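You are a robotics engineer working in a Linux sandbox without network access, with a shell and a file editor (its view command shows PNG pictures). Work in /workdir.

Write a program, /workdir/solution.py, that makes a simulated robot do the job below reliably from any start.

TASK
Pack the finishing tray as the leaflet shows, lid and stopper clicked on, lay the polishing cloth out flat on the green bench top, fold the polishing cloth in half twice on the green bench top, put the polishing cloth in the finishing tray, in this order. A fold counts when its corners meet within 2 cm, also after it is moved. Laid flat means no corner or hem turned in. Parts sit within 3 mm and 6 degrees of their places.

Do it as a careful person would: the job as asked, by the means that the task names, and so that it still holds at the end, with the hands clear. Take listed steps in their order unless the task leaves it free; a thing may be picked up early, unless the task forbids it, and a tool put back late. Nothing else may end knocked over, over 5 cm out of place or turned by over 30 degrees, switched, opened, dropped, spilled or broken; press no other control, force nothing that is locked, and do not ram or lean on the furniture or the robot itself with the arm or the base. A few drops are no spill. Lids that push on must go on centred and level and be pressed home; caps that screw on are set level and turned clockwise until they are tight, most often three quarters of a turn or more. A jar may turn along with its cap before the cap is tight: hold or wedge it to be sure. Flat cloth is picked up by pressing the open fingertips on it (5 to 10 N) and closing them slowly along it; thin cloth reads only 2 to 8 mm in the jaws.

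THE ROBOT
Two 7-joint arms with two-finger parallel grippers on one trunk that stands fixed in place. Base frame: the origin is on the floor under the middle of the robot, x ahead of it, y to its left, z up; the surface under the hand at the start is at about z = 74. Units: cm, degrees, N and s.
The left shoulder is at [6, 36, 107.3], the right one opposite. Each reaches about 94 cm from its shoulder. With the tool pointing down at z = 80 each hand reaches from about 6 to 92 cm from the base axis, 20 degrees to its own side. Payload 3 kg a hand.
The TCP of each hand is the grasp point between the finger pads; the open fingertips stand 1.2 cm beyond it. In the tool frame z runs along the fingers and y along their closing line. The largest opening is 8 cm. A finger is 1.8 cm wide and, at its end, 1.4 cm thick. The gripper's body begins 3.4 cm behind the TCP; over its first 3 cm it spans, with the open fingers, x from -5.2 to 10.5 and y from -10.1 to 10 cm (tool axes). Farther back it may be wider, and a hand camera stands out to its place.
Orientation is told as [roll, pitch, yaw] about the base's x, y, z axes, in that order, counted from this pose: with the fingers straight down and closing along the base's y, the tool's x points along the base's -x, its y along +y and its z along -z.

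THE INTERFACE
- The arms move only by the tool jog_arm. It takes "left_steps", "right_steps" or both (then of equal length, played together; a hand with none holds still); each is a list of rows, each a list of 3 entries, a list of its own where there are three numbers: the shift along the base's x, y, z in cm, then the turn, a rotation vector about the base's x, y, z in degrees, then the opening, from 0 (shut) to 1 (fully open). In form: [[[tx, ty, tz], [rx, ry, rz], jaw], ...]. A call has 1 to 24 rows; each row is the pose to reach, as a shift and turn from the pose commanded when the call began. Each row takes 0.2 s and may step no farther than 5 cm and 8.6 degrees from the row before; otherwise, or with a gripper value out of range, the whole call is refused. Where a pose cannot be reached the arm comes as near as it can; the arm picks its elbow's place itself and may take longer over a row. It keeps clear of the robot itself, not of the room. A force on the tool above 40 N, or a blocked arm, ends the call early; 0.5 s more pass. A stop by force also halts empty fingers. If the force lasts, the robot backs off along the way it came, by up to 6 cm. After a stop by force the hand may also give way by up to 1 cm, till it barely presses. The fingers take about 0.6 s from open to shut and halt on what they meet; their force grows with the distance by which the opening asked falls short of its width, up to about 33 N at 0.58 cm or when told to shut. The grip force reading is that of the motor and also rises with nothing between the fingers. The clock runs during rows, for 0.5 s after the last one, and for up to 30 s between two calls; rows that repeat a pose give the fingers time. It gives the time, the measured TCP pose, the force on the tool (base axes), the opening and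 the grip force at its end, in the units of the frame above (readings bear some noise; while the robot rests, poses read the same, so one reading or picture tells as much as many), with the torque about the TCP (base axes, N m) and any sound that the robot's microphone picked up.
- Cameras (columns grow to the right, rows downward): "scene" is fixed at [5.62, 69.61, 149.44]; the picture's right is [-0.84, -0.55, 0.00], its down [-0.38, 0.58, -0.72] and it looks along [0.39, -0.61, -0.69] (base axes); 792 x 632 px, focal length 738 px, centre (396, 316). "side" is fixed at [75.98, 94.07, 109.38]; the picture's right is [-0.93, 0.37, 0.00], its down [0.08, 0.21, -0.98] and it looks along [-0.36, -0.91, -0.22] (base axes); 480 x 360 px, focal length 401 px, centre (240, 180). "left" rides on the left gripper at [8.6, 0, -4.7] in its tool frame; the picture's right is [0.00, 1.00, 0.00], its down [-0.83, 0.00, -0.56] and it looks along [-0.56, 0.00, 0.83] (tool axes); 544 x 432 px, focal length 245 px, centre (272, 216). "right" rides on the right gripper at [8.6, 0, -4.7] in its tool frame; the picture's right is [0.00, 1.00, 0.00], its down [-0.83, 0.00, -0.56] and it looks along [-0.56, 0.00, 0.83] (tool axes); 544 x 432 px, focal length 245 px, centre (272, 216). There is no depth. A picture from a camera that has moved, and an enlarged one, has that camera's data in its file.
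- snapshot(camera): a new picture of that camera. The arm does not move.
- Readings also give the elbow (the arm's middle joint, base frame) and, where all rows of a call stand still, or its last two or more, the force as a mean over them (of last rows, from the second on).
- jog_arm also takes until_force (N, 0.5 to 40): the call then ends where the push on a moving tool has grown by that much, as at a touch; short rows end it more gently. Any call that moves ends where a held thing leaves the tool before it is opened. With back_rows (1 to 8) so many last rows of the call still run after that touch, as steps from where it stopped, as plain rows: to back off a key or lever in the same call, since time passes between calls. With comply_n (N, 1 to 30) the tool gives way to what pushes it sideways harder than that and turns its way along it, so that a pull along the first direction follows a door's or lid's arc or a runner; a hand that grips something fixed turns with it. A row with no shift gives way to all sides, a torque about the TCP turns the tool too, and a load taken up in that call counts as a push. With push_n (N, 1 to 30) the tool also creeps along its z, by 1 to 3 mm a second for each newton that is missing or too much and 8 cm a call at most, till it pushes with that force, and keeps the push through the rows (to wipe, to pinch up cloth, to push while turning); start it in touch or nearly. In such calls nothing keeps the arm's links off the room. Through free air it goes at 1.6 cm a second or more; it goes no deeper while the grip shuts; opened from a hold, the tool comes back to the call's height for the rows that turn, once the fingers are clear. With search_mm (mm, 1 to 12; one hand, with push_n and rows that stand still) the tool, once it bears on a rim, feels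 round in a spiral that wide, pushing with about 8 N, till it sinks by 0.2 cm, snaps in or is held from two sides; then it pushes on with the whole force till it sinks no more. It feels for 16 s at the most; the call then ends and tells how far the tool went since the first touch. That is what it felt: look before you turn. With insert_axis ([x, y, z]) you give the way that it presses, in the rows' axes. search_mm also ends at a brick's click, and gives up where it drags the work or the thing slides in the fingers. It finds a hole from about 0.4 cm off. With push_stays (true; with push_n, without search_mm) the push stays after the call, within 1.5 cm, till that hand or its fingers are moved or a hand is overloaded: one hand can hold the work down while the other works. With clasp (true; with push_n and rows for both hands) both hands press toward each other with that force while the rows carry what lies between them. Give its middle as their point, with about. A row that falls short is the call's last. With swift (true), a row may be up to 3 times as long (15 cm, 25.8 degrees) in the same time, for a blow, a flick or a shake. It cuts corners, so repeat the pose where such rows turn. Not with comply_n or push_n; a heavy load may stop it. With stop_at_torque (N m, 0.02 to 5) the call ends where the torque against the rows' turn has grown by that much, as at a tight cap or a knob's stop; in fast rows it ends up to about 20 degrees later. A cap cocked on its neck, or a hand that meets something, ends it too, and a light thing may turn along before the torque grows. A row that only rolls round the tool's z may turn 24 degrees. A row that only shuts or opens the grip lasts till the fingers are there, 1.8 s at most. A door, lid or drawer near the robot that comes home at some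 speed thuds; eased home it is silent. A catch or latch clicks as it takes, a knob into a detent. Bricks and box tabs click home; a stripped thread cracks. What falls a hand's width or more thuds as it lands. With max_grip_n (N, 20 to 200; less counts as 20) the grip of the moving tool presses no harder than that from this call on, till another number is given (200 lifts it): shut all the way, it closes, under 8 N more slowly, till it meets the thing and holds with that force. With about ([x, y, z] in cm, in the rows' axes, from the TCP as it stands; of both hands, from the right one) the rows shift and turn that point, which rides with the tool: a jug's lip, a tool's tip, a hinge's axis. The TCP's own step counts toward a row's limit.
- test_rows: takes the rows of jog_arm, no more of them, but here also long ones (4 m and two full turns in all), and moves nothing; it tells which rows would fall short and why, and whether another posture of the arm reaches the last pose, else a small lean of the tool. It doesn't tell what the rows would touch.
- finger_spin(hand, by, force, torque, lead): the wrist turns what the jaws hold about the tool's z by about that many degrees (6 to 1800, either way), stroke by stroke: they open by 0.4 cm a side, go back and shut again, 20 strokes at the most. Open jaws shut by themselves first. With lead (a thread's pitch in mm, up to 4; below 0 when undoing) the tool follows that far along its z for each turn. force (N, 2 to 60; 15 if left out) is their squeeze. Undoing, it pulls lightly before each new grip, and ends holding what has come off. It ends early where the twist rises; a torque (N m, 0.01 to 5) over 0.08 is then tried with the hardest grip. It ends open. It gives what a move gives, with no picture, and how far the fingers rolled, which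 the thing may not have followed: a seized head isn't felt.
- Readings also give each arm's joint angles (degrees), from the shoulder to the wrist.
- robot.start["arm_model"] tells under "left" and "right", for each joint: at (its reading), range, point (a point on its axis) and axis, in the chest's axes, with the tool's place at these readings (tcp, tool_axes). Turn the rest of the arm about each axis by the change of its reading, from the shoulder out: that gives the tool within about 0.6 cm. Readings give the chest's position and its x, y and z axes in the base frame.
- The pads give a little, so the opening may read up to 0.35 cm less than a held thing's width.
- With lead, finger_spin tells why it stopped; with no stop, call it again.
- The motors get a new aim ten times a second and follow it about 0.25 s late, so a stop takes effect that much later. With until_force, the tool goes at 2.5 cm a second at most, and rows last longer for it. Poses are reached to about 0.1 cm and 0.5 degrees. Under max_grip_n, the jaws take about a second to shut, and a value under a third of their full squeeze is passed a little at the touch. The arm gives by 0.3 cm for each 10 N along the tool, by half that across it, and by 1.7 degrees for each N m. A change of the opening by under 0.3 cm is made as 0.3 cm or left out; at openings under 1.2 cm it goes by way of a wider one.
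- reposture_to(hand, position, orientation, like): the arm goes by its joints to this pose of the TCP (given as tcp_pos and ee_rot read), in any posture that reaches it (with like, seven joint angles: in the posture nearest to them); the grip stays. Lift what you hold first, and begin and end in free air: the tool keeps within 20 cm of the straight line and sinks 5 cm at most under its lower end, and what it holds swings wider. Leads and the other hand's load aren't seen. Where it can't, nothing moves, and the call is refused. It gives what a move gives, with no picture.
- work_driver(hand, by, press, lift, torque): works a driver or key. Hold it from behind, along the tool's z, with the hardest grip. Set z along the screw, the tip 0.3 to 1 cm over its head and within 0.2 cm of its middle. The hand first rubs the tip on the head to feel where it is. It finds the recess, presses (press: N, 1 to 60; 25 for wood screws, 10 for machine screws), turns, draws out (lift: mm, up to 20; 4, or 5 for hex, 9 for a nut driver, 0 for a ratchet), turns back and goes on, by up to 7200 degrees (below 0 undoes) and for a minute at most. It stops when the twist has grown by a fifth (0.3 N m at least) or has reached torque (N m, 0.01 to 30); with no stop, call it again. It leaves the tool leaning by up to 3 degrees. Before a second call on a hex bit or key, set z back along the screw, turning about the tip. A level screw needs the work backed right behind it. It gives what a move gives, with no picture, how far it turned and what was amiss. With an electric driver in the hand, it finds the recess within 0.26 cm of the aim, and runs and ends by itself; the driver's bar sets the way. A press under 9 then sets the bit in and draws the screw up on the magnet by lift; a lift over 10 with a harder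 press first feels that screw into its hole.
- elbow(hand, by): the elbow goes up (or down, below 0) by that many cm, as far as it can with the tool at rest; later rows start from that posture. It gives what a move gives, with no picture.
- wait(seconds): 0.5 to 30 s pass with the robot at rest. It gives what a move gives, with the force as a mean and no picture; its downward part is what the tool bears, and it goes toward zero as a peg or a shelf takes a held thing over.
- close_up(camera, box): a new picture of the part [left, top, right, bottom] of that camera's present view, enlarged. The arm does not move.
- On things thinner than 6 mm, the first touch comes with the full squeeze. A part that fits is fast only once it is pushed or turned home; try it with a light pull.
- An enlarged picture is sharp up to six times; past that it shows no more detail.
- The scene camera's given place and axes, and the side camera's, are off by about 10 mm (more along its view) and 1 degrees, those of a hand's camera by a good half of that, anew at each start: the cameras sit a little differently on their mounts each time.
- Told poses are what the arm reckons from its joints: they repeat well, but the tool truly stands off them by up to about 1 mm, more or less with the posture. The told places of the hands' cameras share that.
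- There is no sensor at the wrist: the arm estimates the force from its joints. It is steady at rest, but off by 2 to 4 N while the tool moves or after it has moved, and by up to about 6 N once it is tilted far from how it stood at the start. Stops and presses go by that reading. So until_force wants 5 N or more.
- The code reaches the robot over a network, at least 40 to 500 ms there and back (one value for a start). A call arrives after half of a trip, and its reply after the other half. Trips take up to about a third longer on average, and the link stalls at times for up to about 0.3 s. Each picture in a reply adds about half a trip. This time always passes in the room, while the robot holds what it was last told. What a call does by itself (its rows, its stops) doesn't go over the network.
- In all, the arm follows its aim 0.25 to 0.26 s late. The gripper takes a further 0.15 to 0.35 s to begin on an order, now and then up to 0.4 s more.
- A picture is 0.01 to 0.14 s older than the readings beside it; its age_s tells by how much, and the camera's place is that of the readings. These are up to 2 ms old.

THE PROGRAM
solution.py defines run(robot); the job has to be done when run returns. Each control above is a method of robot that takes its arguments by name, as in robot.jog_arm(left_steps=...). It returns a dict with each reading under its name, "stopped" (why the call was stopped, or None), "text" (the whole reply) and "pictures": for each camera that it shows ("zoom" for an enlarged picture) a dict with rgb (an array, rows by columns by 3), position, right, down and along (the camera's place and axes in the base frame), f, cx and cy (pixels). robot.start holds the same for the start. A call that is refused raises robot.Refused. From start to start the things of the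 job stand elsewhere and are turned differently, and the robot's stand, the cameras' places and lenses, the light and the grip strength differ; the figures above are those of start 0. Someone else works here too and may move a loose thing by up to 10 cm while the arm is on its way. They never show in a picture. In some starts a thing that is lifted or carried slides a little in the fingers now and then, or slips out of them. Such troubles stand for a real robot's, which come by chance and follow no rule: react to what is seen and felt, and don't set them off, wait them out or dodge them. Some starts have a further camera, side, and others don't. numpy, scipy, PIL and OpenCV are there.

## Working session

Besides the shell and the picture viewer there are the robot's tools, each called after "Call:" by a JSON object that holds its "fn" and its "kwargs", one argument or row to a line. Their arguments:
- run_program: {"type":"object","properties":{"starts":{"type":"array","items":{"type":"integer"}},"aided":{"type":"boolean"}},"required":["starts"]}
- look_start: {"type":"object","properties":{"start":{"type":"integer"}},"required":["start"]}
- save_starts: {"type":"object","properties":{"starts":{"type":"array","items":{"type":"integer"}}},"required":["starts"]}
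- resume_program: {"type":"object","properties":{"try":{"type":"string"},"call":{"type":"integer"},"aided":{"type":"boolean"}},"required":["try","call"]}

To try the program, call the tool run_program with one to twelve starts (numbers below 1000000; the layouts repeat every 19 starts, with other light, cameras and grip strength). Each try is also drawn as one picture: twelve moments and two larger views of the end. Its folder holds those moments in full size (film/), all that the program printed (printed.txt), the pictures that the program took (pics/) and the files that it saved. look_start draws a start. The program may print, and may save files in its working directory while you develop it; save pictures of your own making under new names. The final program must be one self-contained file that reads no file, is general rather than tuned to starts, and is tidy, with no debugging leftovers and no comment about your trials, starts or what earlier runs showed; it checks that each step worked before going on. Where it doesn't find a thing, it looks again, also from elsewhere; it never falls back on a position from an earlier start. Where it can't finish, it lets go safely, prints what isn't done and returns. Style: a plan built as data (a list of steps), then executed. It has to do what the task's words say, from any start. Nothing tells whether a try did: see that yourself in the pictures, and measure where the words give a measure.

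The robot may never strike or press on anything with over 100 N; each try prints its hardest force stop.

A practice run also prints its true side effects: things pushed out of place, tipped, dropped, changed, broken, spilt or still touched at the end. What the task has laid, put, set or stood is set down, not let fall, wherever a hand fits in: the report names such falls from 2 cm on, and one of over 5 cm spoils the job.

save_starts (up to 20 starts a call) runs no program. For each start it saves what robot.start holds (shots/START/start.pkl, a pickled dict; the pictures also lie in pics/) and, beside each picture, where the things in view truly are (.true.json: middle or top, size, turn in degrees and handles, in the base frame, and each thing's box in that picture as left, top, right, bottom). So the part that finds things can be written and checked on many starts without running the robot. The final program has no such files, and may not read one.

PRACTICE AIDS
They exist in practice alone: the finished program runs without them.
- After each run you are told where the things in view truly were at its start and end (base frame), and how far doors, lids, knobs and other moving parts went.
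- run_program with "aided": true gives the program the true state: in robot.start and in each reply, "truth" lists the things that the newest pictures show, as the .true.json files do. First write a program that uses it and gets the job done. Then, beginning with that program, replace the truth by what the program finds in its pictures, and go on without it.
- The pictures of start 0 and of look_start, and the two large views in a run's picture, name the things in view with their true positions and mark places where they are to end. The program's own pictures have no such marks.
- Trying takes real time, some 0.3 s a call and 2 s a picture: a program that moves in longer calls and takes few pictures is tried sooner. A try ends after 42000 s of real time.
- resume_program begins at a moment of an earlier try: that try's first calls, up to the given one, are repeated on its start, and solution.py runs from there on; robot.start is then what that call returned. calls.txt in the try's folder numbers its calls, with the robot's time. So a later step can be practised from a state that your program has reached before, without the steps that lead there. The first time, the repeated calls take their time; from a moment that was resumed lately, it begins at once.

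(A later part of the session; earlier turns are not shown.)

```bash
cd /workdir && cat src/e_bench.py
```

```text
# ---------------------------------------------------------------- the workplace

LEAFLET_RISE = np.array([13.4, 0.0, 26.5])
HEAP_HEIGHT = 7.5
TRAY_RIM = np.array([[x, y, TRAY_HEIGHT] for x in (-15, *np.linspace(-14.2, 15, 31)) for y in (-11.5, 11.5, *np.linspace(-10.7, 10.7, 23))
                     if x > 7.1 or x < -14.1 or abs(y) > 10.6])


def clearance(points, position, axes, opening):
    """The gap between the hand, with its fingers this far apart, and the points."""
    local = (points - position) @ axes
    local[:, 1] = np.abs(local[:, 1])
    half = opening / 2
    boxes = (((-1.0, half, -1.0), (1.0, half + 1.5, TIP)), ((-1.1, half, -3.4), (1.1, half + 2.7, -1.0)),
             ((-3.6, 0, -11.0), (3.6, 10.3, -3.4)), ((-5.4, 0, -10.0), (10.8, 3.0, -3.4)),
             ((-6.5, 0, -28.0), (6.5, 6.5, -9.0)))
    return min(np.linalg.norm(np.maximum(0, np.maximum(low - local, local - high)), axis=1).min(initial=30.0)
               for low, high in map(np.array, boxes))


def hand_points(position, axes):
    """Points on the hand and wrist, for the other hand to keep clear of."""
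    body = [[x, y, z] for x in (-3.6, 3.6) for y in np.linspace(-10.3, 10.3, 7) for z in (-3.4, -7, -11)]
    camera = [[x, y, z] for x in (-5.4, 7, 10.8) for y in (-3, 3) for z in (-3.4, -10)]
    wrist = [ring(6.5, z)[::6] for z in (-12, -20, -28)]
    return position + np.vstack([body, camera, *wrist]) @ axes.T


def arm_line(hand, position, axes):
    """Points along the middle of the wrist and the forearm, with the elbow up."""
    wrist = position - 20.7 * axes[:, 2]
    back = SHOULDER[hand] - wrist
    joint = wrist + 8.8 * unit(back - (back @ axes[:, 2]) * axes[:, 2])
    elbow = (joint + SHOULDER[hand]) / 2 + UP * np.sqrt(max(36 ** 2 - stretch(hand, position, axes) ** 2 / 4, 0))
    bends = (position - 10 * axes[:, 2], wrist - 5 * axes[:, 2], joint, elbow)
    return np.vstack([np.linspace(a, b, 10) for a, b in zip(bends, bends[1:])])


def arms_apart(left, right):
    """Whether the two hands can take these poses at once."""
    gaps = np.linalg.norm(arm_line("left", *left)[:, None] - arm_line("right", *right), axis=-1)
    return gaps.min() > 14.5 and clearance(hand_points(*left), *right, FULL_OPEN / 2) > 1.8


def body_points(part, place):
    """Points on the part's surface, to keep clear of."""
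    if part.round:
        layers = [ring(1.2 if part is BOTTLE and z > 6.5 else part.radius, z)[::2]
                  for z in np.arange(part.height, 0, -0.7)]
    else:
        layers = [[[x, y, z] for x in np.linspace(-2, 2, 5) for y in np.linspace(-2.8, 2.8, 7)]
                  for z in np.arange(part.height, 0, -0.9)]
    return place.foot + np.concatenate(layers) @ place.axes.T


def eye_pose(point, yaw, pitch):
    """The tool pose that puts the hand's camera at this point."""
    axes = tool(yaw, pitch)
    return np.asarray(point, float) - axes @ CAMERA_IN_TOOL, axes


class Workplace:
    """What is known of the bench and the things on it, and moves that keep clear of them."""

    def __init__(self, rig):
        self.rig = rig
        self.grid = Grid((10, -80), (105, 68), 0.25)
        self.bench = self.leaflet = self.tray = self.covered = None
        self.places = {}
        self.heap = np.zeros((0, 3))

    def backdrop(self):
        """Points on the leaflet, on the one that stands in line with it on the next bench, and on the wall behind them."""
        border = np.array([self.leaflet[:, 0].min() - 3, self.bench[0][1]])
        slope = np.linspace(0, 1, 22)[:, None] * LEAFLET_RISE
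        feet = np.vstack([np.linspace(*self.leaflet, 30), np.linspace(border, border - [0, 30], 12)])
        faces = [at(foot, BENCH_Z) + slope for foot in feet]
        flanks = [at(foot, BENCH_Z) + slope * [1, 1, share] for foot in (*self.leaflet, border) for share in np.arange(0, 1, 0.15)]
        wall = [[self.bench[1][0], y, z] for y in np.arange(-80, 70, 4.0) for z in np.arange(75, 135, 4.0)]
        return np.vstack([*faces, *flanks, wall])

    def clutter(self, but=None, give=0.0):
        """Points on the tray's rim, the heaped cloth (pressed down by as much as it may give) and the parts."""
        parts = [body_points(part, place) for part, place in self.places.items() if part is not but]
        return np.vstack([self.tray.foot + TRAY_RIM @ self.tray.axes.T, self.heap - UP * give, *parts])

    def obstacles(self, but=None, give=0.0):
        return np.vstack([self.backdrop(), self.clutter(but, give)])

    def in_bay(self, xy, margin=0.0):
        return np.all(np.abs(self.tray.local(xy) - CLOTH_BAY) < BAY_SIDE / 2 - margin, -1)

    def on_tray(self, xy, margin=0.0):
        return over_tray(self.tray, xy, margin)

    def ground(self, xy):
        """The points of the bench, the tray's bay or its pocketed shelf on which things would rest here."""
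        xy = np.asarray(xy, float)[..., :2]
        shelf = self.tray.local(xy)[..., 0] > CLOTH_BAY[0] + BAY_SIDE / 2
        z = BENCH_Z + self.on_tray(xy) * np.where(shelf, TRAY_HEIGHT, BAY_FLOOR)
        return np.concatenate([xy, z[..., None]], -1)

    def open_bench(self, xy, margin=0.0):
        """Whether these points are on the green top, off the tray and not under the leaflet."""
        xy = np.asarray(xy, float)[..., :2]
        inside = np.all((xy > self.bench[0] + margin) & (xy < self.bench[1] - margin), -1)
        face = np.interp(xy[..., 1], self.leaflet[:, 1], self.leaflet[:, 0])
        behind = ((xy[..., 0] > face - margin) & (xy[..., 1] > self.leaflet[0, 1] - margin)
                  & (xy[..., 1] < self.leaflet[1, 1] + margin))
        return inside & ~self.on_tray(xy, margin) & ~behind

    def travel(self, hand, position, axes, jaw=None, height=None):
        """Go up, across and down, at a height that clears the leaflet."""
        rig = self.rig
        start, first = rig.pos(hand), rig.axes(hand)
        height = max(start[2], position[2]) if height is None else height
        backdrop = self.backdrop()
        poses = [(start + share * (position - start), between(hand, first, axes, share))
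                 for share in np.linspace(0.1, 0.9, 9)]
        while height < 112 and min(clearance(backdrop, at(p, height), a, FULL_OPEN) for p, a in poses) < 1.0:
            height += 2.0
        path = [(at(start, height), None, None)] if abs(height - start[2]) > 0.3 else []
        path += [(at(poses[4][0], height), poses[4][1], jaw), (at(position, height), axes, jaw)]
        if abs(height - position[2]) > 0.01:
            path.append((position, axes, jaw))
        if "force" in (rig.follow({hand: path})["stopped"] or ""):
            raise Trouble(f"the {hand} hand met something on its way")
        if np.linalg.norm(rig.pos(hand) - position) > 1.5:
            self.recover(hand, position, axes)

    def recover(self, hand, position, axes):
        """Reach a pose in free air by way of the joints after the straight way fell short."""
        rig = self.rig
        rig.move(hand, at(rig.pos(hand), max(rig.pos(hand)[2], 100.0)))
        if rig.repose(hand, at(position, max(position[2], 100.0)), axes):
            rig.move(hand, position, axes)
        if np.linalg.norm(rig.pos(hand) - position) > 1.5:
            raise Trouble(f"the {hand} hand cannot reach {np.round(position)}")

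    def park(self, hand):
        """Put the hand up and out of the other one's way."""
        rest = np.array([38.0, 58.0 * SIDE[hand], 116.0])
        if np.linalg.norm(self.rig.pos(hand) - rest) > 2:
            self.travel(hand, rest, tool(), height=max(self.rig.pos(hand)[2], 102.0))

    def lift_hands(self, z=102.0):
        rig = self.rig
        if min(rig.pos(h)[2] for h in HANDS) < z - 1:
            rig.follow({h: [(at(rig.pos(h), max(rig.pos(h)[2], z)), None, None)] for h in HANDS})

    def views_from(self, poses):
        """Bring both open hands to these poses, high over the bench, and take their pictures."""
        rig = self.rig
        self.lift_hands()
        crowded = 20 - (rig.pos("left") - rig.pos("right"))[1]
        if crowded > 1:
            rig.follow({h: [(rig.pos(h) + LEFTWARD * SIDE[h] * crowded / 2, None, None)] for h in HANDS})
        rig.follow({h: [((rig.pos(h) + position) / 2, between(h, rig.axes(h), axes, 0.5), 1.0), (position, axes, 1.0)]
                    for h, (position, axes) in poses.items()})
        for h, (position, axes) in poses.items():
            if np.linalg.norm(rig.pos(h) - position) > 6 or angle_between(rig.axes(h), axes) > 15:
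                self.recover(h, position, axes)
        return [rig.look(h) for h in HANDS]

    def overview(self, apart=27.0, z=112.0):
        """Pictures of the whole bench from both hands."""
        return [view for x, pitch in ((52.0, -5.0), (46.0, 28.0)) for view in
                self.views_from({h: (np.array([x, apart * SIDE[h], z]), tool(0, pitch)) for h in HANDS})]

    def map_fixtures(self, views):
        bench = find_bench(views, self.grid)
        leaflet, tray = find_leaflet(views, self.grid, bench), find_tray(views, self.grid)
        if leaflet is None or tray is None:
            raise Trouble("the tray or the leaflet is not in sight")
        self.bench, self.leaflet, self.tray = bench, leaflet, tray

    def view_tray(self):
        """Measure the tray from straight above with the right hand; the picture."""
        for _ in range(2):
            self.park("left")
            was = self.tray.foot
            self.travel("right", *eye_pose(was + UP * 36, 0, 21), jaw=1.0)
            view = self.rig.look("right")
            found = (refine(view, TRAY_OUTLINES, self.tray, 1.5, 2.0), find_tray([view], self.grid))
            self.tray = max(filter(None, found), key=lambda place: place.score)
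            log("view_tray", self.tray.foot, "%.1f %.2f" % (self.tray.yaw, self.tray.score))
            if self.tray.score > 0.25 and np.linalg.norm(self.tray.foot - was) < 4:
                return view
            self.map_fixtures(self.overview())
        raise Trouble("the tray cannot be measured")

    def map_things(self, views, parts):
        """Note where the cloth and these parts lie."""
        allowed = self.open_bench(self.grid.points(BENCH_Z), 0.5)
        yellow = (vote(views, self.grid, "yellow", BENCH_Z + 2) > 0.4) & allowed
        cloth = largest(ndimage.binary_opening(yellow, np.ones((5, 5))))
        cells = self.grid.world(np.argwhere(cloth[::4, ::4]) * 4, BENCH_Z)
        depth = ndimage.distance_transform_edt(cloth)[::4, ::4][cloth[::4, ::4]] * self.grid.cell
        tops = np.minimum(3.5 + 1.5 * depth, HEAP_HEIGHT)
        self.heap = np.vstack([cells + np.outer(tops * share, UP) for share in (0.3, 0.65, 1.0)])
        self.covered = ndimage.binary_erosion(cloth, iterations=8)
        self.places = {part: place for part, place in self.places.items() if part not in parts}
        for part in sorted(parts, key=lambda part: part is TIN):
            place = self.spot(part, views)
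            if place is not None:
                self.places[part] = place

    def spot(self, part, views, ruled_out=()):
        """The part's rough place on the open bench or on the tray, or None."""
        ground = self.ground(self.grid.points(BENCH_Z))
        allowed = self.open_bench(ground, 3.0) | self.open_bench(ground, 0.5) & (ground[..., 0] < self.leaflet[:, 0].max() + 2)
        allowed = allowed & ~(self.covered & (part is TIN)) | self.on_tray(ground, 0.5)
        taken = [(middle_of(other, place), other.radius + 1.0) for other, place in self.places.items()]
        for xy, radius in taken + [(xy, 2.5) for xy in ruled_out]:
            allowed &= np.linalg.norm(ground[..., :2] - xy[:2], axis=-1) > radius
        colourings = [part_colours(view, self.tray) for view in views]
        best = Place(None, score=0.5)
        for patches in part.patches:
            score = ndimage.gaussian_filter(likeness(patches, views, colourings, self.grid, ground), 1.0) * allowed
            cell = np.unravel_index(np.argmax(score), score.shape)
            if best.score < min(score[cell] - 0.1 * (best.foot is not None), 0.65):
                best = Place(ground[cell], score=score[cell])
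        return None if best.foot is None else best

    def calibrate(self):
        """Find each hand camera's true seat from views of the bench's speckle."""
        rig = self.rig
        x = float(np.clip(self.leaflet[:, 0].min() - 20, 40, 50))
        low = self.tray.foot[1] + 16
        centres = {"left": np.array([x, low + 44]), "right": np.array([x, low])}
        views = {h: [] for h in HANDS}
        for shift, z, yaw, pitch in (((2, 0), 104, 0, 25), ((2, -8), 87, 0, 0), ((2, 8), 87, 0, 0),
                                     ((0, 6), 89, -75, 10), ((2, 0), 88, 0, 30), ((0, -6), 89, 75, 10)):
            rig.follow({h: [(at(centres[h] + shift, z), tool(yaw, pitch), 1.0)] for h in HANDS})
            for h in HANDS:
                views[h].append(rig.look(h))
        rig.follow({h: [(at(centres[h], 100), tool(), 1.0)] for h in HANDS})
        for h in HANDS:
            correction, misfit, _ = fit_mount(views[h], centres[h])
            if misfit > 0.1 or np.abs(correction).max() > 3.0:
                raise Trouble(f"the {h} camera's views of the bench do not agree")
            rig.correction[h] = correction

    def survey(self):
        rig = self.rig
        rig.gain = {}
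        views = self.overview()
        rig.gain = {h: white_balance(views[k::2]) for k, h in enumerate(HANDS)}
        for view, hand in zip(views, HANDS * 2):
            view.rgb = np.clip(view.rgb * rig.gain[hand], 0, 255).astype(np.uint8)
        self.map_fixtures(views)
        self.calibrate()
        views = self.overview()
        self.map_fixtures(views)
        self.map_things(views, PARTS)
```

```bash
cd /workdir && cat src/f_pack.py
```

```text
# ---------------------------------------------------------------- packing the tray

HOVER = 9.0
STAND_OFF = 4.0
ERECTING_PITCH = 40.0
CARRY_GAP = 1.4
DRAW = 4.0
MEETING = np.array([44.0, 0.0, 95.0])
RISES = np.arange(0.0, 6.0, 0.3)


@dataclass
class Grasp:
    """A way to take a part, the tilt to set it down in, and how many such moves it then needs before it can be packed."""
    cost: float
    hand: str
    position: np.ndarray
    axes: np.ndarray
    width: float
    tilt: float
    relays: int


def hover_pose(top, axes):
    """A pose from which the camera sees this point well, clear of the fingers and what they hold."""
    return at(top[:2] - STAND_OFF * unit(axes[:2, 0]), max(top[2] + HOVER, 85.5)), axes


def righted(part, tilt, pitch, sense, height):
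    """The tilt nearest to upright in which the hand can set down a part that it holds at this pitch and height."""
    lowest = -50 if height > 7 else -27
    return next((aim for aim in (0, part.lean) if lowest <= pitch - sense * (tilt - aim) <= 55), tilt)


def grips(hand, part, place):
    """(yaw, pitch, position, width, tilt to set down in) for each way in which the fingers fit the part as it is."""
    if not part.round:
        yaws = place.yaw + np.arange(0, 360, 90)
    elif place.tilt % 180:
        yaws = place.yaw + np.arange(0, 360, 15)
    else:
        yaws = bearing(place.foot - SHOULDER[hand]) + np.arange(-170, 171, 10)
    floor = ground_of(part, place)[2]
    for yaw in yaws:
        closing = tool(yaw)[:, 1] @ place.axes
        span = np.ptp(part.hull @ closing)
        sense = np.sign(heading(yaw) @ heading(place.yaw)) if place.tilt % 180 else 1
        if place.tilt == 0:
            for pitch in (0, 15, -15, 30, -30, 45):
                position = place.foot + UP * (part.grip[1] + np.sin(np.radians(abs(pitch))))
                yield yaw, pitch, position, round(span, 1), 0
            continue
        endwise = abs(closing[2]) > 0.89 and span < 6
        holds = part.holds if abs(closing[2]) < 0.18 else [(span, part.height / 2)] * int(endwise)
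        for (width, height), pitch in product(holds, (0, 15, -10, -25, ERECTING_PITCH)):
            axes = tool(yaw, pitch)
            position = place.point(z=height) - 0.55 * axes[:, 2]
            position[2] = max(position[2], floor + tip_height(axes) + 0.2)
            tilt = place.tilt if endwise else righted(part, place.tilt, pitch, sense, height)
            yield yaw, pitch, position, width if part.round else span, tilt


def grasps(hand, part, place, obstacles):
    """The hand's possible grasps of the part, best first."""
    top, floor, found = top_of(part, place), ground_of(part, place)[2], []
    obstacles = obstacles[np.linalg.norm(obstacles[:, :2] - top[:2], axis=1) < 30]
    toward = bearing(top - SHOULDER[hand])
    measurable = hand == "right" and place.tilt in part.tilts and floor < BENCH_Z + BAY_FLOOR + 0.1
    for yaw, pitch, position, width, tilt in grips(hand, part, place):
        axes = tool(yaw, pitch)
        hover = hover_pose(top, axes)
        if not (reachable(hand, position, axes) and reachable(hand, *hover)
                and hand_points(position, axes)[:, 2].min() > min(floor, BENCH_Z + BAY_FLOOR)):
            continue
        gap = min(clearance(obstacles, position, axes, width + 2.0), clearance(obstacles, *hover, FULL_OPEN))
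        if gap > 0.1:
            erecting = pitch == ERECTING_PITCH and yaw == place.yaw and place.tilt % 180
            ready = measurable and (pitch == place.tilt == 0 and width == part.grip[0] or part is STOPPER and erecting)
            relays = 0 if ready else 1 + (hand == "right" if (tilt, pitch) == (180, 0) else round(tilt / 91))
            awkward = abs(wrap(yaw - 0.7 * toward)) / 60 + abs(pitch) / (30 if place.tilt else 10) - width / 2
            crossing = max(0, -SIDE[hand] * toward - 62) / 2
            found.append(Grasp(awkward + crossing + 3 * max(0, 2.0 - gap) + 3 * relays, hand, position, axes, width, tilt, relays))
    return sorted(found, key=lambda grasp: grasp.cost)


class Packer:
    """Moves the kit's parts from the bench into the tray."""

    def __init__(self, site):
        self.site, self.rig = site, site.rig
        self.packed, self.failed, self.tried, self.clicked = [], [], set(), set()
        self.part = self.grasp = self.offset = self.attitude = self.spin = self.imprint = None

    def paintwork(self, hand, part, middle):
        view = self.rig.close_look(hand, middle, max(part.radius, part.height / 2) + 4.5)
        return Paintwork(view, part_colours(view, self.site.tray), part, middle)

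    def look_round(self, part, middle):
        """Close pictures of this point from up to three sides."""
        site, hand = self.site, "left" if middle[1] > 5 else "right"
        obstacles, outlooks, pictures = site.obstacles(), [], []
        nearest = KDTree(obstacles).query
        for swivel, pitch in product(range(-120, 121, 30), (30, 10, -10)):
            axes = tool(bearing(middle - SHOULDER[hand]) + swivel, pitch)
            sight = axes @ CAMERA_AXES[:, 2]
            position = middle - 23 * sight - axes @ CAMERA_IN_TOOL
            if reachable(hand, position, axes) and clearance(obstacles, position, axes, FULL_OPEN) > 1.5:
                free = min(nearest(middle - np.outer(np.arange(1, 20), sight))[0].min(), 3.0)
                outlooks.append((free + pitch / 30 - abs(swivel) / 100, sight, position, axes))
        site.park(OTHER[hand])
        while outlooks and len(pictures) < 3:
            _, sight, position, axes = max(outlooks, key=lambda outlook: outlook[0])
            site.travel(hand, position, axes, jaw=1.0)
            pictures.append(self.paintwork(hand, part, middle))
            outlooks = [outlook for outlook in outlooks if outlook[1] @ sight < 0.93]
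        return pictures

    def examine(self, part, ground):
        """How the part lies or leans near this point of the ground, or None if it is not there."""
        pictures = self.look_round(part, ground + UP * min(part.radius, part.height / 2))
        if not pictures:
            return None
        leaning = recognise(pictures, part, at(ground, BENCH_Z), attitudes(part, range(0, max(part.tilts) + 1, 15)), RISES)
        lying = recognise(pictures, part, self.site.ground(middle_of(part, leaning)), attitudes(part, part.tilts))
        place = leaning if leaning.score > lying.score + 0.04 else lying
        if part is LID:
            place = right_way_up([picture.view for picture in pictures], place)
        log("examined", part.name, place, "%.2f %.2f" % (lying.score, leaning.score), truth(self.rig, part.name))
        return place if place.score > 0.4 else None

    def find(self, part):
        """Look over the bench and the tray, from one place after another, and examine what looks like the part."""
        site, ruled_out = self.site, []
        for look in (site.overview, lambda: [site.view_tray()], partial(site.overview, 17, 104), partial(site.overview, 38, 106)):
            views = look()
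            if len(views) > 1:
                site.map_things(views, [other for other in PARTS if other not in self.packed])
            site.places.pop(part, None)
            for _ in range(3):
                guess = site.spot(part, views, ruled_out)
                if guess is None:
                    break
                place = self.examine(part, guess.foot)
                if place is not None:
                    site.places[part] = place
                    return
                ruled_out.append(guess.foot)
        raise Trouble(f"the {part.name} is not in sight")

    def options(self, part):
        """The possible grasps, best and least tried first; if there are none, those that brush the top of the heaped cloth."""
        def cost(grasp):
            tried = [g for g in self.failed if g.hand == grasp.hand and np.linalg.norm(g.position - grasp.position) < 3]
            return grasp.cost + sum(1 + (angle_between(g.axes, grasp.axes) < 25) for g in tried)

        site = self.site
        for give in (0.0, 2.5):
            obstacles = site.obstacles(part, give)
            found = [grasp for h in HANDS for grasp in grasps(h, part, site.places[part], obstacles)]
            if found:
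                break
        return sorted((replace(grasp, cost=cost(grasp)) for grasp in found), key=lambda grasp: grasp.cost)

    def make_room(self, part):
        """Move a loose part that crowds this one to a free spot; if there is none, draw the part itself clear."""
        places = self.site.places
        gaps = {other: np.linalg.norm(places[other].foot - places[part].foot) for other in places
                if other is not part and other not in self.packed and self.options(other)}
        if min(gaps.values(), default=np.inf) > 18 or self.site.on_tray(places[part].foot, 6.0):
            return self.draw_clear(part, places.pop(part))
        self.pick_up(min(gaps, key=gaps.get))
        self.relay()

    def draw_clear(self, part, place):
        """Press the shut fingertips on the part and draw it away from what hems it in."""
        rig, site = self.rig, self.site
        obstacles, body = site.obstacles(), body_points(part, place)[::7]
        nearest = KDTree(obstacles).query
        way = max((at(heading(yaw), 0) for yaw in range(0, 360, 15)),
                  key=lambda way: sum(nearest(body + run * way)[0].min() for run in (1.0, 2.0, DRAW)))
        strokes = []
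        for hand, yaw, pitch in product(HANDS, range(0, 360, 15), (0, 15, -15, 30)):
            axes = tool(yaw, pitch)
            start = top_of(part, place) + 0.3 * way - at(TIP * axes[:, 2], -tip_height(axes))
            if reachable(hand, start, axes):
                gap = min(clearance(obstacles, start + run * way, axes, 0.0) for run in (0.0, DRAW))
                strokes.append((min(gap, 1.0) - abs(pitch) / 100, hand, start, axes))
        gap, hand, start, axes = max(strokes, key=lambda stroke: stroke[0], default=[0.0] * 4)
        if gap <= 0:
            raise Trouble(f"no hand can get at the {part.name}")
        log("DRAW", part.name, place, way, hand, gap)
        site.park(OTHER[hand])
        site.travel(hand, start + UP * HOVER, axes, jaw=0.0, height=max(rig.pos(hand)[2], 91.0))
        rig.move(hand, start + UP * 3.0)
        self.touch_down(hand, start + middle_of(part, place) - top_of(part, place), axes)
        rig.move(hand, rig.pos(hand) + DRAW * way, step=0.1, push_n=9.0)
        rig.move(hand, rig.pos(hand) + UP * HOVER)

    def measure(self, hand, part, guess):
        """The part's exact place from the hand's present pose, or None if it does not lie so near the guess."""
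        picture = self.paintwork(hand, part, middle_of(part, guess))
        ways = attitudes(part, [0]) if guess.tilt == 0 else [(guess.yaw, guess.tilt, guess.spin)]
        rough = recognise([picture], part, ground_of(part, guess), ways)
        outlines = part.outlines + tuple(points for _, points in part.paints[1:2] if guess.tilt)
        exact = refine(picture.view, outlines, rough, 0.6, 0.0 if part.round and guess.tilt % 180 == 0 else 12.0)
        log("measured", part.name, round(rough.score, 2), exact, truth(self.rig, part.name))
        return exact if rough.score > 0.4 and exact.score > 0.15 else None

    def pick_up(self, part):
        """Find the part and take it with the hand that suits it best."""
        site, self.failed = self.site, self.failed[-6:]
        for _ in range(9):
            if part not in site.places:
                self.find(part)
            options = self.options(part)
            if not options:
                self.make_room(part)
                continue
            aim, guess = options[0], site.places.pop(part)
            site.park(OTHER[aim.hand])
            self.failed.append(aim)
            site.travel(aim.hand, *hover_pose(top_of(part, guess), aim.axes), jaw=1.0)
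            self.failed.pop()
            place = self.measure(aim.hand, part, guess)
            if place is None:
                self.failed.append(aim)
                continue
            site.places[part] = place
            options = self.options(part)
            near = [g for g in options if g.hand == aim.hand and g.cost < options[0].cost + 1.5
                    and angle_between(g.axes, aim.axes) < 25]
            if near and self.take(part, site.places.pop(part), near[0]):
                return
            self.failed.append(aim)
        raise Trouble(f"the {part.name} could not be picked up")

    def fetch(self, part):
        """Get the part into the right hand, by way of a better spot on the bench where that is needed."""
        for _ in range(5):
            self.pick_up(part)
            if self.grasp.tilt == 180 and self.grasp.relays < 3:
                self.turn_over()
            if not self.grasp.relays:
                return
            self.relay()
        raise Trouble(f"the {part.name} could not be stood up")

    def take(self, part, place, grasp):
        """Close the fingers on the part; False if it has been moved meanwhile or was missed."""
        rig, hand = self.rig, grasp.hand
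        log("take", part.name, hand, round(yaw_of(hand, grasp.axes)), grasp.axes[:, 2].round(2), grasp.width, grasp.tilt, grasp.relays, round(grasp.cost, 1))
        opening = min(1.0, (grasp.width + 2.0) / FULL_OPEN)
        above = at(grasp.position, top_of(part, place)[2] + tip_height(grasp.axes) + 1.5)
        rig.follow({hand: [(at(above, rig.pos(hand)[2]), grasp.axes, opening), (above, None, None)]}, step=3.0)
        view = rig.close_look(hand, middle_of(part, place), max(part.radius, part.height / 2) + 3.0)
        again = refine(view, part.outlines, place, 0.7)
        there = again.score > 0.13 and np.linalg.norm(again.foot - place.foot) < 0.45
        log("again", round(again.score, 2), (again.foot - place.foot).round(2), round(painted_share(view, part, place), 2))
        if there or grasp.relays and painted_share(view, part, place) > 0.5:
            rig.move(hand, grasp.position, grasp.axes, step=0.5, until_force=9.0)
        if np.linalg.norm(rig.pos(hand) - grasp.position) < (0.6 if grasp.relays else 0.3):
            axes = rig.axes(hand)
            yaw = yaw_of(hand, axes)
            quarters = round(wrap(place.yaw - yaw) / 90) if place.tilt % 180 else int(grasp.width != part.grip[0])
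            self.spin = place.spin
            if self.close_on(part, grasp, middle_of(part, place), replace(place, yaw=yaw + 90 * quarters).axes):
                return True
            rig.move(hand, jaw=opening)
        rig.move(hand, above + UP * HOVER)
        return False

    def close_on(self, part, grasp, middle, part_axes):
        """Shut the fingers on the part and note how it sits in them; whether they hold it."""
        rig, hand = self.rig, grasp.hand
        rig.follow({hand: [(None, None, (grasp.width + 0.3) / FULL_OPEN), (None, None, 0.0)]})
        width, position, axes = rig.width(hand) + 0.1, rig.pos(hand), rig.axes(hand)
        if width < 1.0 or abs(width - grasp.width) > 0.45 and not grasp.relays:
            return False
        self.part, self.grasp, self.attitude = part, replace(grasp, width=width), axes.T @ part_axes
        self.offset = (middle - position) @ axes * [1, 0, 1] - self.attitude[:, 2] * part.height / 2
        view = rig.look(hand)
        inside = silhouette(view, position + (self.offset + part.hull @ self.attitude.T) @ axes.T)
        self.imprint = inside, edge_grain(view)[inside]
        in_hand(self, "taken")
        return True

    def turn_over(self):
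        """Pass a part that is held upside down to the other hand, which takes it from its top."""
        rig, site, part = self.rig, self.site, self.part
        giver, taker = self.grasp.hand, OTHER[self.grasp.hand]
        offered, axes = (turn(AHEAD, -90 * SIDE[h]) @ tool(45) for h in (giver, taker))
        width, height = part.grip
        grasp = Grasp(0.0, taker, MEETING - height * axes[:, 2], axes, width, 0, int(taker == "left"))
        self.carry(self.way_to(MEETING + [0, 14 * SIDE[giver], -7], tool(45)))
        rig.raise_elbows()
        self.carry([(MEETING - offered @ self.offset, offered, None)])
        site.travel(taker, grasp.position - HOVER * axes[:, 2], axes, jaw=min(1.0, (width + 2.0) / FULL_OPEN))
        rig.move(taker, grasp.position, axes, step=0.5, until_force=9.0)
        passed = (np.linalg.norm(rig.pos(taker) - grasp.position) < 0.4
                  and self.close_on(part, grasp, MEETING - part.height / 2 * axes[:, 2], axes @ TOOL_DOWN))
        empty = giver if passed else taker
        rig.move(empty, jaw=1.0)
        rig.move(empty, rig.pos(empty) - 12 * rig.axes(empty)[:, 2])
        site.park(empty)
        if not passed:
            raise Trouble(f"the {part.name} could not be turned over")

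    def holding(self):
        return abs(self.rig.width(self.grasp.hand) - self.grasp.width + 0.1) < 0.45

    def has_slid(self):
        """Whether the load's edges no longer lie where the camera saw them at the grip; it is then taken to hang lower."""
        (inside, before), hand = self.imprint, self.grasp.hand
        now = edge_grain(self.rig.look(hand))[inside]
        match = np.vdot(before, now).real / (np.linalg.norm(before) * np.linalg.norm(now))
        log("match", self.part.name, round(match, 2))
        in_hand(self, "held")
        if match < 0.4:
            self.offset = self.offset - 1.2 * UP @ self.rig.axes(hand)
        return match < 0.4

    def tool_pose(self, place):
        """The tool pose that puts the held part in this place."""
        axes = place.axes @ self.attitude.T
        return place.foot - axes @ self.offset, axes

    def route(self, position, axes, bends):
        """Poses that carry the load there on a bent line, each as low as the things beneath it allow."""
        rig, hand = self.rig, self.grasp.hand
        start, clutter, obstacles = rig.pos(hand), self.site.clutter(), self.site.obstacles()
        way, load = position[:2] - start[:2], self.offset + self.part.hull @ self.attitude.T
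        poses, heights = [], []
        for share in np.linspace(0, 1, int(np.linalg.norm(way) / 2.5) + 6):
            xy = start[:2] + share * way + bends @ np.sin(np.pi * share * np.array([1, 2])) * across(unit(way))
            now = between(hand, rig.axes(hand), axes, share)
            hang = max(-(load @ now[2]).min(), tip_height(now), -hand_points(np.zeros(3), now)[:, 2].min())
            beneath = np.linalg.norm(clutter[:, :2] - xy, axis=1) < np.linalg.norm(load @ now[:2].T, axis=1).max() + 1.5
            z = clutter[beneath, 2].max(initial=BENCH_Z) + CARRY_GAP + hang
            near = obstacles[np.linalg.norm(obstacles[:, :2] - xy, axis=1) < 30]
            while z < 112 and clearance(near, at(xy, z), now, self.grasp.width) < 1.2:
                z += 0.8
            poses.append((xy, now))
            heights.append(z)
        heights = np.array(heights)
        heights[-1] = max(heights[-1], position[2])
        steps = np.abs(np.subtract.outer(*[np.arange(len(heights))] * 2))
        heights = (heights - 3.5 * np.maximum(steps - 1, 0)).max(1)
        return [(at(xy, z), now, None) for (xy, now), z in zip(poses, heights)]

    def way_to(self, position, axes):
        """The route there that keeps the load lowest over the bench."""
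        def cost(bends, path):
            points = np.array([pose[0] for pose in path])
            overhang = np.maximum(self.site.bench[0][0] + 7 - points[:, 0], 0)
            awkward = [not reachable(self.grasp.hand, *pose[:2]) for pose in path]
            return points[:, 2].sum() + np.abs(bends).sum() / 3 + 2 * overhang.sum() + 10 * np.sum(awkward)

        routes = [(bends, self.route(position, axes, bends)) for bends in product((0, 6, -6, 12, -12), (0, 5, -5))]
        return min(routes, key=lambda route: cost(*route))[1] + [(position, axes, None)]

    def carry(self, path):
        rig, hand = self.rig, self.grasp.hand
        rig.follow({hand: path}, step=3.0)
        if self.holding() and np.linalg.norm(rig.pos(hand) - path[-1][0]) > 1.5:
            self.site.recover(hand, *path[-1][:2])
        if not self.holding():
            raise Trouble(f"the {self.part.name} left the fingers")

    def touch_down(self, hand, position, axes):
        """Lower the hand gently to the first touch, at most a little past this pose; how far above it that was."""
        self.rig.move(hand, position - UP * 1.3, axes, step=0.3, until_force=6.0)
        return self.rig.pos(hand)[2] - position[2]

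    def let_go(self):
        rig, hand = self.rig, self.grasp.hand
        rig.move(hand, jaw=(self.grasp.width + 1.4) / FULL_OPEN)
        rig.move(hand, rig.pos(hand) + UP * HOVER, step=2.0)
        self.part = None

    def relay(self):
        """Set the held part down on a free spot, in an attitude nearer to the one that the right hand needs."""
        site, part, hand, tilt = self.site, self.part, self.grasp.hand, self.grasp.tilt
        points = site.obstacles()
        wish = np.array([np.clip(site.leaflet[:, 0].min() - 17, 40.0, 48.0), max(site.tray.foot[1] + 30, -4.0)])
        spots = np.array([wish + (dx, dy) for dx in np.arange(-10, 11, 2.0) for dy in np.arange(-10, 25, 2.0)])
        spots = spots[site.open_bench(spots, 6.0)]
        room = np.array([np.linalg.norm(points[:, :2] - xy, axis=1).min() for xy in spots])
        for xy in spots[np.argsort(np.linalg.norm(spots - wish, axis=1) + 6 * np.maximum(0, 12.5 - room))][:40]:
            for yaw in (-20, 20, -60, -100, 60, -160, 160, 100):
                position, axes = self.tool_pose(resting(part, at(xy, BENCH_Z), yaw, tilt, self.spin))
                rise = max(0.0, BENCH_Z + 0.2 - hand_points(position, axes)[:, 2].min())
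                after = resting(part, at(xy, BENCH_Z), yaw, 90 * round(tilt / 91), self.spin)
                if (rise < 1.5 and reachable(hand, position, axes)
                        and clearance(points, position, axes, self.grasp.width + 1.4) > 1.0
                        and any(g.relays <= after.tilt // 90 for g in grasps("right", part, after, points)[:1])):
                    self.carry(self.way_to(position + UP * (rise + CARRY_GAP), axes))
                    self.touch_down(hand, position + UP * (rise + 1.3 * (rise > 0)), axes)
                    self.let_go()
                    if tilt == 0 and part is not STOPPER:
                        site.places[part] = after
                    return
        raise Trouble(f"there is no room to set the {part.name} down")

    def home(self, part):
        """Where the leaflet shows the part."""
        if part in CAP_SEATS:
            base, rise = CAP_SEATS[part]
            return Place(self.site.places[base].foot + UP * rise, self.site.tray.yaw)
        tray = self.site.tray
        return Place(tray.point(POCKETS[part], POCKET_FLOOR), tray.yaw + (0.0 if part.round else 90.0))

    def inspect(self, part):
        """Look down on the part's place, measuring the tray and what is packed in it; the enlarged picture."""
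        rig, site = self.rig, self.site
        site.view_tray()
        top = self.home(CAP_SEATS.get(part, [part])[0]).foot
        top[2] = self.home(part).foot[2] + part.height
        site.travel("right", *hover_pose(top, tool(site.tray.yaw)), jaw=1.0, height=max(top[2] + HOVER, rig.pos("right")[2], 91.0))
        site.tray = refine(rig.look("right"), TRAY_OUTLINES[1:], site.tray, 0.8, 1.0)
        log("tray", site.tray)
        for packed in self.packed:
            site.places[packed] = self.home(packed)
        return rig.close_look("right", self.home(part).point(z=part.height / 2), part.radius + 4.0)

    def sighted(self, part, view):
        """Whether the picture shows the part in its place; its exact place is then noted."""
        home = self.home(part)
        seen = refine(view, part.outlines, home, 0.6)
        share = painted_share(view, part, seen)
        log("sighted", part.name, np.round(seen.foot - home.foot, 2), round(seen.score, 2), round(share, 2), truth(self.rig, part.name))
        if seen.score < 0.24 or share < 0.6 or np.linalg.norm(seen.foot - home.foot) > 0.45:
            return False
        if part is BLOCK and not self.feel_top(part, home, back_off=True):
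            return False
        self.site.places[part] = seen
        return True

    def feel_top(self, part, home, back_off=False):
        """Whether the shut fingertips meet the part's top at the height that it has in its place."""
        rig, axes = self.rig, tool(home.yaw)
        position = home.point(z=part.height + TIP)
        rig.follow({"right": [(position + UP * 7, axes, 0.0)] + [(position + UP * 1.8, axes, 0.0)] * 2}, step=2.0)
        early = self.touch_down("right", position, axes)
        log("felt", part.name, round(early, 2))
        if back_off:
            rig.move("right", position + UP * 7)
        return abs(early) < 0.9

    def insert(self, part, home):
        """Lower the held part into its pocket, or on to its base, and let go of it."""
        rig = self.rig
        base, rise = CAP_SEATS.get(part, (None, POCKET_FLOOR))
        depth = (base.height if base else TRAY_HEIGHT) - rise
        position, axes = self.tool_pose(home)
        path = self.way_to(position + UP * (depth + CARRY_GAP), axes)
        rim = max(np.argmax([self.site.on_tray(pose[0], part.radius + 1.0) for pose in path]), 1)
        for leg, strict in ((path[:rim], True), (path[rim:], part in CAP_SEATS)):
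            self.carry(leg)
            if self.has_slid() and strict:
                raise Trouble(f"the {part.name} slid in the fingers")
        for _ in range(3):
            rig.move("right", position + UP * (depth + 0.5), axes, step=1.0, until_force=8.0)
            if np.linalg.norm((rig.pos("right") - position)[:2]) < 0.06:
                break
        if self.touch_down("right", position, axes) > depth / 2:
            self.push(12.0, search_mm=5, insert_axis=[0, 0, -1])
        log(part.name, "short", round(rig.pos("right")[2] - position[2], 2), rig.heard)
        if not -1.0 < rig.pos("right")[2] - position[2] < depth / 2:
            rig.move("right", rig.pos("right") + UP * 2.5)
            raise Trouble(f"the {part.name} does not go into its place")
        self.let_go()

    def push(self, force, **search):
        still = [[[0, 0, 0], [0, 0, 0], self.rig.jaw["right"]]] * 8
        self.rig.call("jog_arm", right_steps=still, push_n=force, **search)

    def press_home(self, part, home):
        """Press on the middle of the cap with the shut fingertips until it clicks."""
        rig = self.rig
        if self.feel_top(part, home):
            for force in (18.0, 30.0):
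                if "snap" not in rig.heard:
                    self.push(force)
        log(part.name, "pressed", rig.heard)
        rig.move("right", rig.pos("right") + UP * 4)

    def pack(self, part):
        """Put the part where the leaflet shows it, and click it on if it is a cap."""
        rig, site = self.rig, self.site
        view = self.inspect(part)
        if part in CAP_SEATS:
            base = CAP_SEATS[part][0]
            site.places[base] = refine(view, base.outlines, site.places[base], 0.4)
        home, rig.heard = self.home(part), ""
        if part not in self.tried or not self.sighted(part, view):
            self.tried.add(part)
            self.fetch(part)
            rig.heard = ""
            self.insert(part, home)
        if part in CAP_SEATS and "snap" not in rig.heard:
            self.press_home(part, home)
        if "snap" in rig.heard:
            self.clicked.add(part)
        if not self.sighted(part, self.inspect(part)):
            raise Trouble(f"the {part.name} does not sit in its place")
        if part in CAP_SEATS and part not in self.clicked:
            raise Trouble(f"the {part.name} has not clicked on")
        self.packed.append(part)

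    def put_aside(self):
        """After a failed step, set down what the hand may still hold: on a free spot, or else where it is."""
        try:
            if self.part is not None and self.holding():
                self.relay()
        finally:
            if self.part is not None and self.holding():
                hand = self.grasp.hand
                self.touch_down(hand, at(self.rig.pos(hand), BENCH_Z + 3), self.rig.axes(hand))
                self.let_go()
            self.part = None
```

```bash
cd /workdir && cat src/g_sheet.py src/j_plan.py; cat build.sh; cat exp/f1.py
```

```text
# ---------------------------------------------------------------- the cloth's shape

CLOTH_SIDE = 33.3
SPACING = 0.25
LOW = 0.65
CORNERS = np.array([[-1.0, -1.0], [1.0, -1.0], [1.0, 1.0], [-1.0, 1.0]])


def smoothed(image, sigma):
    return cv2.GaussianBlur(image, (0, 0), sigma)


def cloth_pixels(view):
    """Masks of the cloth, with its deep folds and sheen, and of all that is cloth or bench."""
    masks, brush = colours(view), np.ones((7, 7), np.uint8)
    cloth = masks["yellow"] | (cv2.morphologyEx(masks["yellow"].astype(np.uint8), cv2.MORPH_CLOSE, brush) > 0) & ~masks["green"]
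    either = cv2.morphologyEx((cloth | masks["green"]).astype(np.uint8), cv2.MORPH_CLOSE, brush)
    return cloth.astype(np.float32), (cv2.erode(either, brush) * clear_of_fingers(view)).astype(np.float32)


def relief(views, usable, grid):
    """The height over the bench at which the views agree best on the mottle, for each cell."""
    greys = [np.log(view.rgb[..., :2].astype(np.float32).mean(-1) + 8) for view in views]
    heights, scores = np.arange(-0.5, 4.0, 0.1), []
    for height in heights:
        points, details = grid.points(BENCH_Z + height), []
        for view, grey, mask in zip(views, greys, usable):
            layers = view.sample(np.dstack([grey * mask, mask]), points)
            fine, coarse = smoothed(layers, 1.0), smoothed(layers, 4.0)
            detail = (fine[..., 0] / (fine[..., 1] + 1e-4) - coarse[..., 0] / (coarse[..., 1] + 1e-4)) * layers[..., 1]
            details.append(detail / np.sqrt(smoothed(detail ** 2, 5.0) + 1e-5))
        scores.append(smoothed(sum(details) ** 2 - sum(detail ** 2 for detail in details), 5.0))
    return heights[np.argmax(scores, 0)]


def extent(points):
    """The sides of the smallest rectangle round these points: the one nearer to the base's x, then the other."""
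    _, sides, angle = cv2.minAreaRect(np.asarray(points, np.float32))
    return np.array(sides if abs(wrap(angle, 180)) < 45 else sides[::-1])


@dataclass(eq=False)
class Anchor:
    """A point of the edge to lift the cloth by, and how much it looks like a corner and like a hem (0 to 1)."""
    point: np.ndarray
    inward: np.ndarray
    angle: float
    corner: float
    hem: float


class Outline:
    """The cloth's edge on the bench, anticlockwise from above, and its height, from several views."""

    def __init__(self, views, site):
        grid = Grid(site.bench[0] - 4, site.bench[1] + 4, 0.125)
        points = grid.points(BENCH_Z + 0.1)
        cloth, usable = zip(*map(cloth_pixels, views))
        seen = np.array([view.sample(clear_of_fingers(view).astype(np.float32), points) > 0.99 for view in views])
        hits = np.array([view.sample(mask, points) > 0.5 for view, mask in zip(views, cloth)]) & seen
        common = ndimage.binary_opening((hits == seen).all(0) & seen.any(0), np.ones((3, 3)))
        common &= np.all((points[..., :2] > site.bench[0] - 2) & (points[..., :2] < site.bench[1] + 2), -1)
        labels, _ = ndimage.label(common)
        sizes = np.bincount(labels[site.open_bench(points) & common], minlength=1)
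        if sizes.max() * grid.cell ** 2 < 60:
            raise Trouble("the cloth is not in sight")
        mask = ndimage.binary_fill_holes(labels == sizes.argmax())
        self.area = mask.sum() * grid.cell ** 2
        self.openness = self.area / CLOTH_SIDE ** 2
        self.centre = grid.world(np.argwhere(mask).mean(0))
        loop = max(cv2.findContours(mask.astype(np.uint8), cv2.RETR_EXTERNAL, cv2.CHAIN_APPROX_NONE)[0], key=len)
        loop = ndimage.gaussian_filter1d(grid.world(loop[:, 0, ::-1]), 1.5, 0, mode="wrap")
        loop = loop if cv2.contourArea(loop.astype(np.float32), True) > 0 else loop[::-1]
        loop = np.vstack([loop, loop[:1]])
        run = np.r_[0, np.cumsum(np.linalg.norm(np.diff(loop, axis=0), axis=1))]
        self.edge = np.column_stack([np.interp(np.arange(0, run[-1], SPACING), run, loop[:, k]) for k in (0, 1)])

        self.grid = Grid(self.edge.min(0) - 5, self.edge.max(0) + 5, 0.15)
        cells = self.grid.points(BENCH_Z)
        depth = (ndimage.distance_transform_edt(mask) - ndimage.distance_transform_edt(~mask)) * grid.cell
        self.depths = ndimage.map_coordinates(depth, np.moveaxis(grid.cells(cells), -1, 0), order=1, mode="nearest")
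        self.heights = relief(views, usable, self.grid)
        self.heights -= np.median(self.heights[(self.depths < -2.5) & site.open_bench(cells, 2.0)])
        inward = across(self.ahead(0.5) - self.ahead(-0.5))
        self.raised = np.maximum(self.height(self.edge + 0.2 * inward), self.height(self.edge + 1.2 * inward) - 0.2)
        self.raised[~site.open_bench(self.edge, -0.3)] = 2 * LOW
        self.overhang = site.bench[0][0] + 0.3 - self.quad()[:, 0]

    def read(self, layer, xy):
        return ndimage.map_coordinates(layer, np.moveaxis(self.grid.cells(xy), -1, 0), order=1, mode="nearest")

    def height(self, xy):
        return self.read(self.heights, xy)

    def depth(self, xy):
        """How far inside the edge these points lie."""
        return self.read(self.depths, xy)

    def ahead(self, cm):
        return np.roll(self.edge, -int(round(cm / SPACING)), 0)

    def angles(self, near=0.75, far=3.5):
        """The inner angle at each point of the edge, in degrees."""
        onward, back = self.ahead(far) - self.ahead(near), self.ahead(-far) - self.ahead(-near)
        return (bearing(back.T) - bearing(onward.T)) % 360

    def tips(self, widest):
        """Indices of the edge's convex points."""
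        sharp = self.angles(0.0, 2.0)
        return np.flatnonzero((sharp == ndimage.minimum_filter1d(sharp, 21, mode="wrap")) & (sharp < widest))

    def corners(self):
        """Points that look like the cloth's own corners, as {index: likeness from 0 to 1}."""
        angles = self.angles()
        raised = ndimage.uniform_filter1d(self.raised, 25, mode="wrap")
        return {i: np.exp(-0.5 * ((angles[i] - 88) / 17) ** 2) / (1 + (raised[i] / LOW) ** 4) for i in self.tips(125.0)}

    def hems(self):
        """The first and last index of each straight stretch of the edge that lies flat, longest first."""
        count = len(self.edge)
        loop, lifted = np.vstack([self.edge] * 2), np.tile(self.raised > LOW, 2)
        runs = []
        for first in np.flatnonzero(~lifted[:count]):
            points = loop[first:first + int(1.1 * CLOTH_SIDE / SPACING)] - loop[first]
            chords = points / (np.linalg.norm(points, axis=1, keepdims=True) + 1e-9)
            steps = np.arange(len(points))
            bow = np.abs(np.tril(across(chords) @ points.T)).max(1)
            share = np.cumsum(lifted[first + steps]) / (steps + 1)
            fits = (bow < 0.45 + 0.03 * steps * SPACING) & (share < 0.25) & ~lifted[first + steps]
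            runs.append((first, first + steps[fits].max()))
        hems, taken = [], np.zeros(count, bool)
        for first, last in sorted(runs, key=lambda run: -np.linalg.norm(loop[run[1]] - loop[run[0]])):
            covered = np.arange(first, last) % count
            if len(covered) * SPACING > 6 and taken[covered].mean() < 0.3:
                taken[covered] = True
                hems.append((first, last % count))
        return hems

    def anchors(self):
        """The corners, the ends of the hems and the other tips of the edge."""
        corners, angles, found = self.corners(), self.angles(), []
        flat = ndimage.uniform_filter1d((self.raised < LOW).astype(float), 17, mode="wrap")
        inward = across(self.ahead(3.0) - self.ahead(-3.0))
        likely = sorted((i for i in corners if corners[i] > 0.3), key=corners.get, reverse=True)
        for i in [*likely, *np.ravel(self.hems()), *self.tips(150.0)]:
            if all(np.linalg.norm(self.edge[i] - other.point) > 2.5 for other in found):
                found.append(Anchor(self.edge[i], unit(inward[i]), angles[i], corners.get(i, 0.0), min(2 * flat[i], 1.0)))
        return found

    def promise(self, first, second):
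        """The share of the cloth that should lie open after it has been lifted by these two anchors."""
        span, both = np.linalg.norm(second.point - first.point), first.corner * second.corner
        gaps = np.linalg.norm(np.linspace(first.point, second.point, 20)[:, None] - self.edge, axis=-1)
        along_hem = np.mean((gaps.min(1) < 1.8) & (self.raised[gaps.argmin(1)] < LOW))
        along_edge = np.mean(gaps.min(1) < 1.8)
        by_chord = 0.22 + 0.006 * min(span, 36.0) + 0.05 * (first.hem + second.hem)
        if span > CLOTH_SIDE + 2:
            return by_chord - 0.02 * max(span - 38.0, 0.0)
        by_hem = 0.33 + 0.016 * span
        by_corners = 0.6 + 0.2 * along_edge * (span > CLOTH_SIDE - 5)
        gain = max(min(1.25 * along_hem, 1.0) ** 2 * (by_hem - by_chord), both * (by_corners - by_chord))
        return by_chord + gain + 0.04 * (first.corner + second.corner)

    def quad(self):
        """The four points of the edge that enclose the most: near right, far right, far left, near left."""
        picks = [int(np.argmax(self.edge @ heading(a))) for a in (225, 315, 45, 135)]
        for k in list(range(4)) * 3:
            before, after = self.edge[picks[k - 1]], self.edge[picks[(k + 1) % 4]]
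            picks[k] = int(np.argmax(self.edge @ across(before - after)))
        first = int(np.argmax((self.edge[picks] - self.centre) @ heading(225)))
        return self.edge[np.roll(picks, -first)]

    def rim(self, start, way):
        """Where the edge crosses the ray from this point inside."""
        offsets = self.edge - start
        return self.edge[np.argmin(np.abs(offsets @ across(way)) + 100 * (offsets @ way < 0))]

    def slack(self):
        """How far the worst of the four corners is from that of the taut square."""
        quad = self.quad()
        quad -= quad.mean(0)
        ideal = CORNERS * CLOTH_SIDE / 2
        spin = np.degrees(np.arctan2(np.sum(across(ideal) * quad), np.sum(ideal * quad)))
        return np.linalg.norm(quad - ideal @ turn(UP, spin)[:2, :2].T, axis=1).max()

    def lying_out(self):
        """For each point of the quad, whether it is one of the cloth's corners and rests on the bench."""
        angles, quad = self.angles(0.5, 2.5), self.quad()
        sharp = self.edge[[i for i in self.tips(125.0) if 55 < angles[i] < 108]]
        low = (self.height(quad + 0.02 * (self.centre - quad)) < LOW + 0.1) & (self.overhang < 0)
        return low & [np.linalg.norm(sharp - corner, axis=1).min(initial=9) < 1.0 for corner in quad]

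    def frame(self):
        """The corners of the smallest rectangle round the cloth, in the order of the quad."""
        box = cv2.boxPoints(cv2.minAreaRect(self.edge.astype(np.float32))).astype(float)
        return box[np.linalg.norm(self.quad()[:, None] - box, axis=-1).argmin(1)]

    def is_open(self):
        """Whether only waves and small ears keep the cloth from lying flat; a short side without waves is doubled."""
        quad, out = self.quad(), self.lying_out()
        for k in np.flatnonzero(out & np.roll(out, 1)):
            side = np.linspace(quad[k - 1], quad[k], 60) * 0.9 + self.centre * 0.1
            if np.linalg.norm(quad[k] - quad[k - 1]) < CLOTH_SIDE - 2 and self.height(side).max() < LOW + 0.2:
                return False
        out |= self.overhang > 0
        return self.openness > 0.82 and out.sum() > 1 and (out | (np.linalg.norm(self.frame() - quad, axis=1) < 4.5)).all()

    def is_flat(self):
        return self.openness > 0.965 and self.slack() < 0.9 and self.overhang.max() < 1.0


# ---------------------------------------------------------------- the plan

@dataclass
class Step:
    """An action that checks its own result, how to let go after it fails, and how many steps back the plan then resumes."""
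    goal: str
    action: Callable
    let_go: Callable
    tries: int
    back: int = 0


def make_plan(site):
    packer, folder = Packer(site), Folder(site)
    return [
        Step("find the things on the bench", site.survey, site.lift_hands, 3),
        *[Step(f"pack the {part.name}", partial(packer.pack, part), packer.put_aside, 10) for part in PARTS],
        Step("lay the cloth out flat", folder.lay_flat, folder.let_go, 4),
        Step("fold the cloth in half", partial(folder.fold, FIRST_FOLD), folder.let_go, 6, back=1),
        Step("fold the cloth in half again", partial(folder.fold, SECOND_FOLD), folder.let_go, 6, back=2),
        Step("put the cloth in the tray", folder.stow, folder.let_go, 4, back=3),
    ]


def attempt(robot, goal, action):
    """Carry the action out; whether it worked."""
    try:
        action()
    except (Trouble, robot.Refused) as trouble:
        print(f"Could not {goal}: {trouble}")
        log("TROUBLE", goal, trouble)
        return False
    log("DONE", goal)
    return True


def execute(robot, plan):
    """Work through the plan; the steps that remain undone."""
    index = 0
    while index < len(plan):
        step = plan[index]
        if attempt(robot, step.goal, step.action):
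            index += 1
            continue
        attempt(robot, "let go", step.let_go)
        step.tries -= 1
        if not step.tries:
            break
        index -= step.back
    return plan[index:]


def run(robot):
    site = Workplace(Rig(robot))
    undone = execute(robot, make_plan(site))
    attempt(robot, "take the hands clear", site.lift_hands)
    print("Not done: " + ", ".join(step.goal for step in undone) if undone else "The job is done.")
#!/bin/bash
# usage: build.sh [experiment file]   (no argument: the final program)
cd /workdir
if [ -n "$1" ]; then cat src/[a-y]_*.py exp/common.py "$1" > solution.py
else cat src/[a-y]_*.py | grep -vE '^ *(log|note|mark|rel|keep|in_hand|tag)\(' > solution.py; fi
python3 -m py_compile solution.py && wc -l solution.py
ROUNDS = 14
def run(robot):
    rig = Rig(robot); rig.last_truth = robot.start.get("truth", [])
    site = Workplace(rig); plan = make_plan(site)
    for s in plan[6:]: s.tries = 2
    try:
        left = execute(robot, plan[:6]); save_site(site); log("PACKED", not left, rig.n)
        if not left: left = execute(robot, plan[6:])
        site.lift_hands(); print("undone", [s.goal for s in left])
    except Exception as e:
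        print(traceback.format_exc()[-600:]); log("FAILED", repr(e))
```

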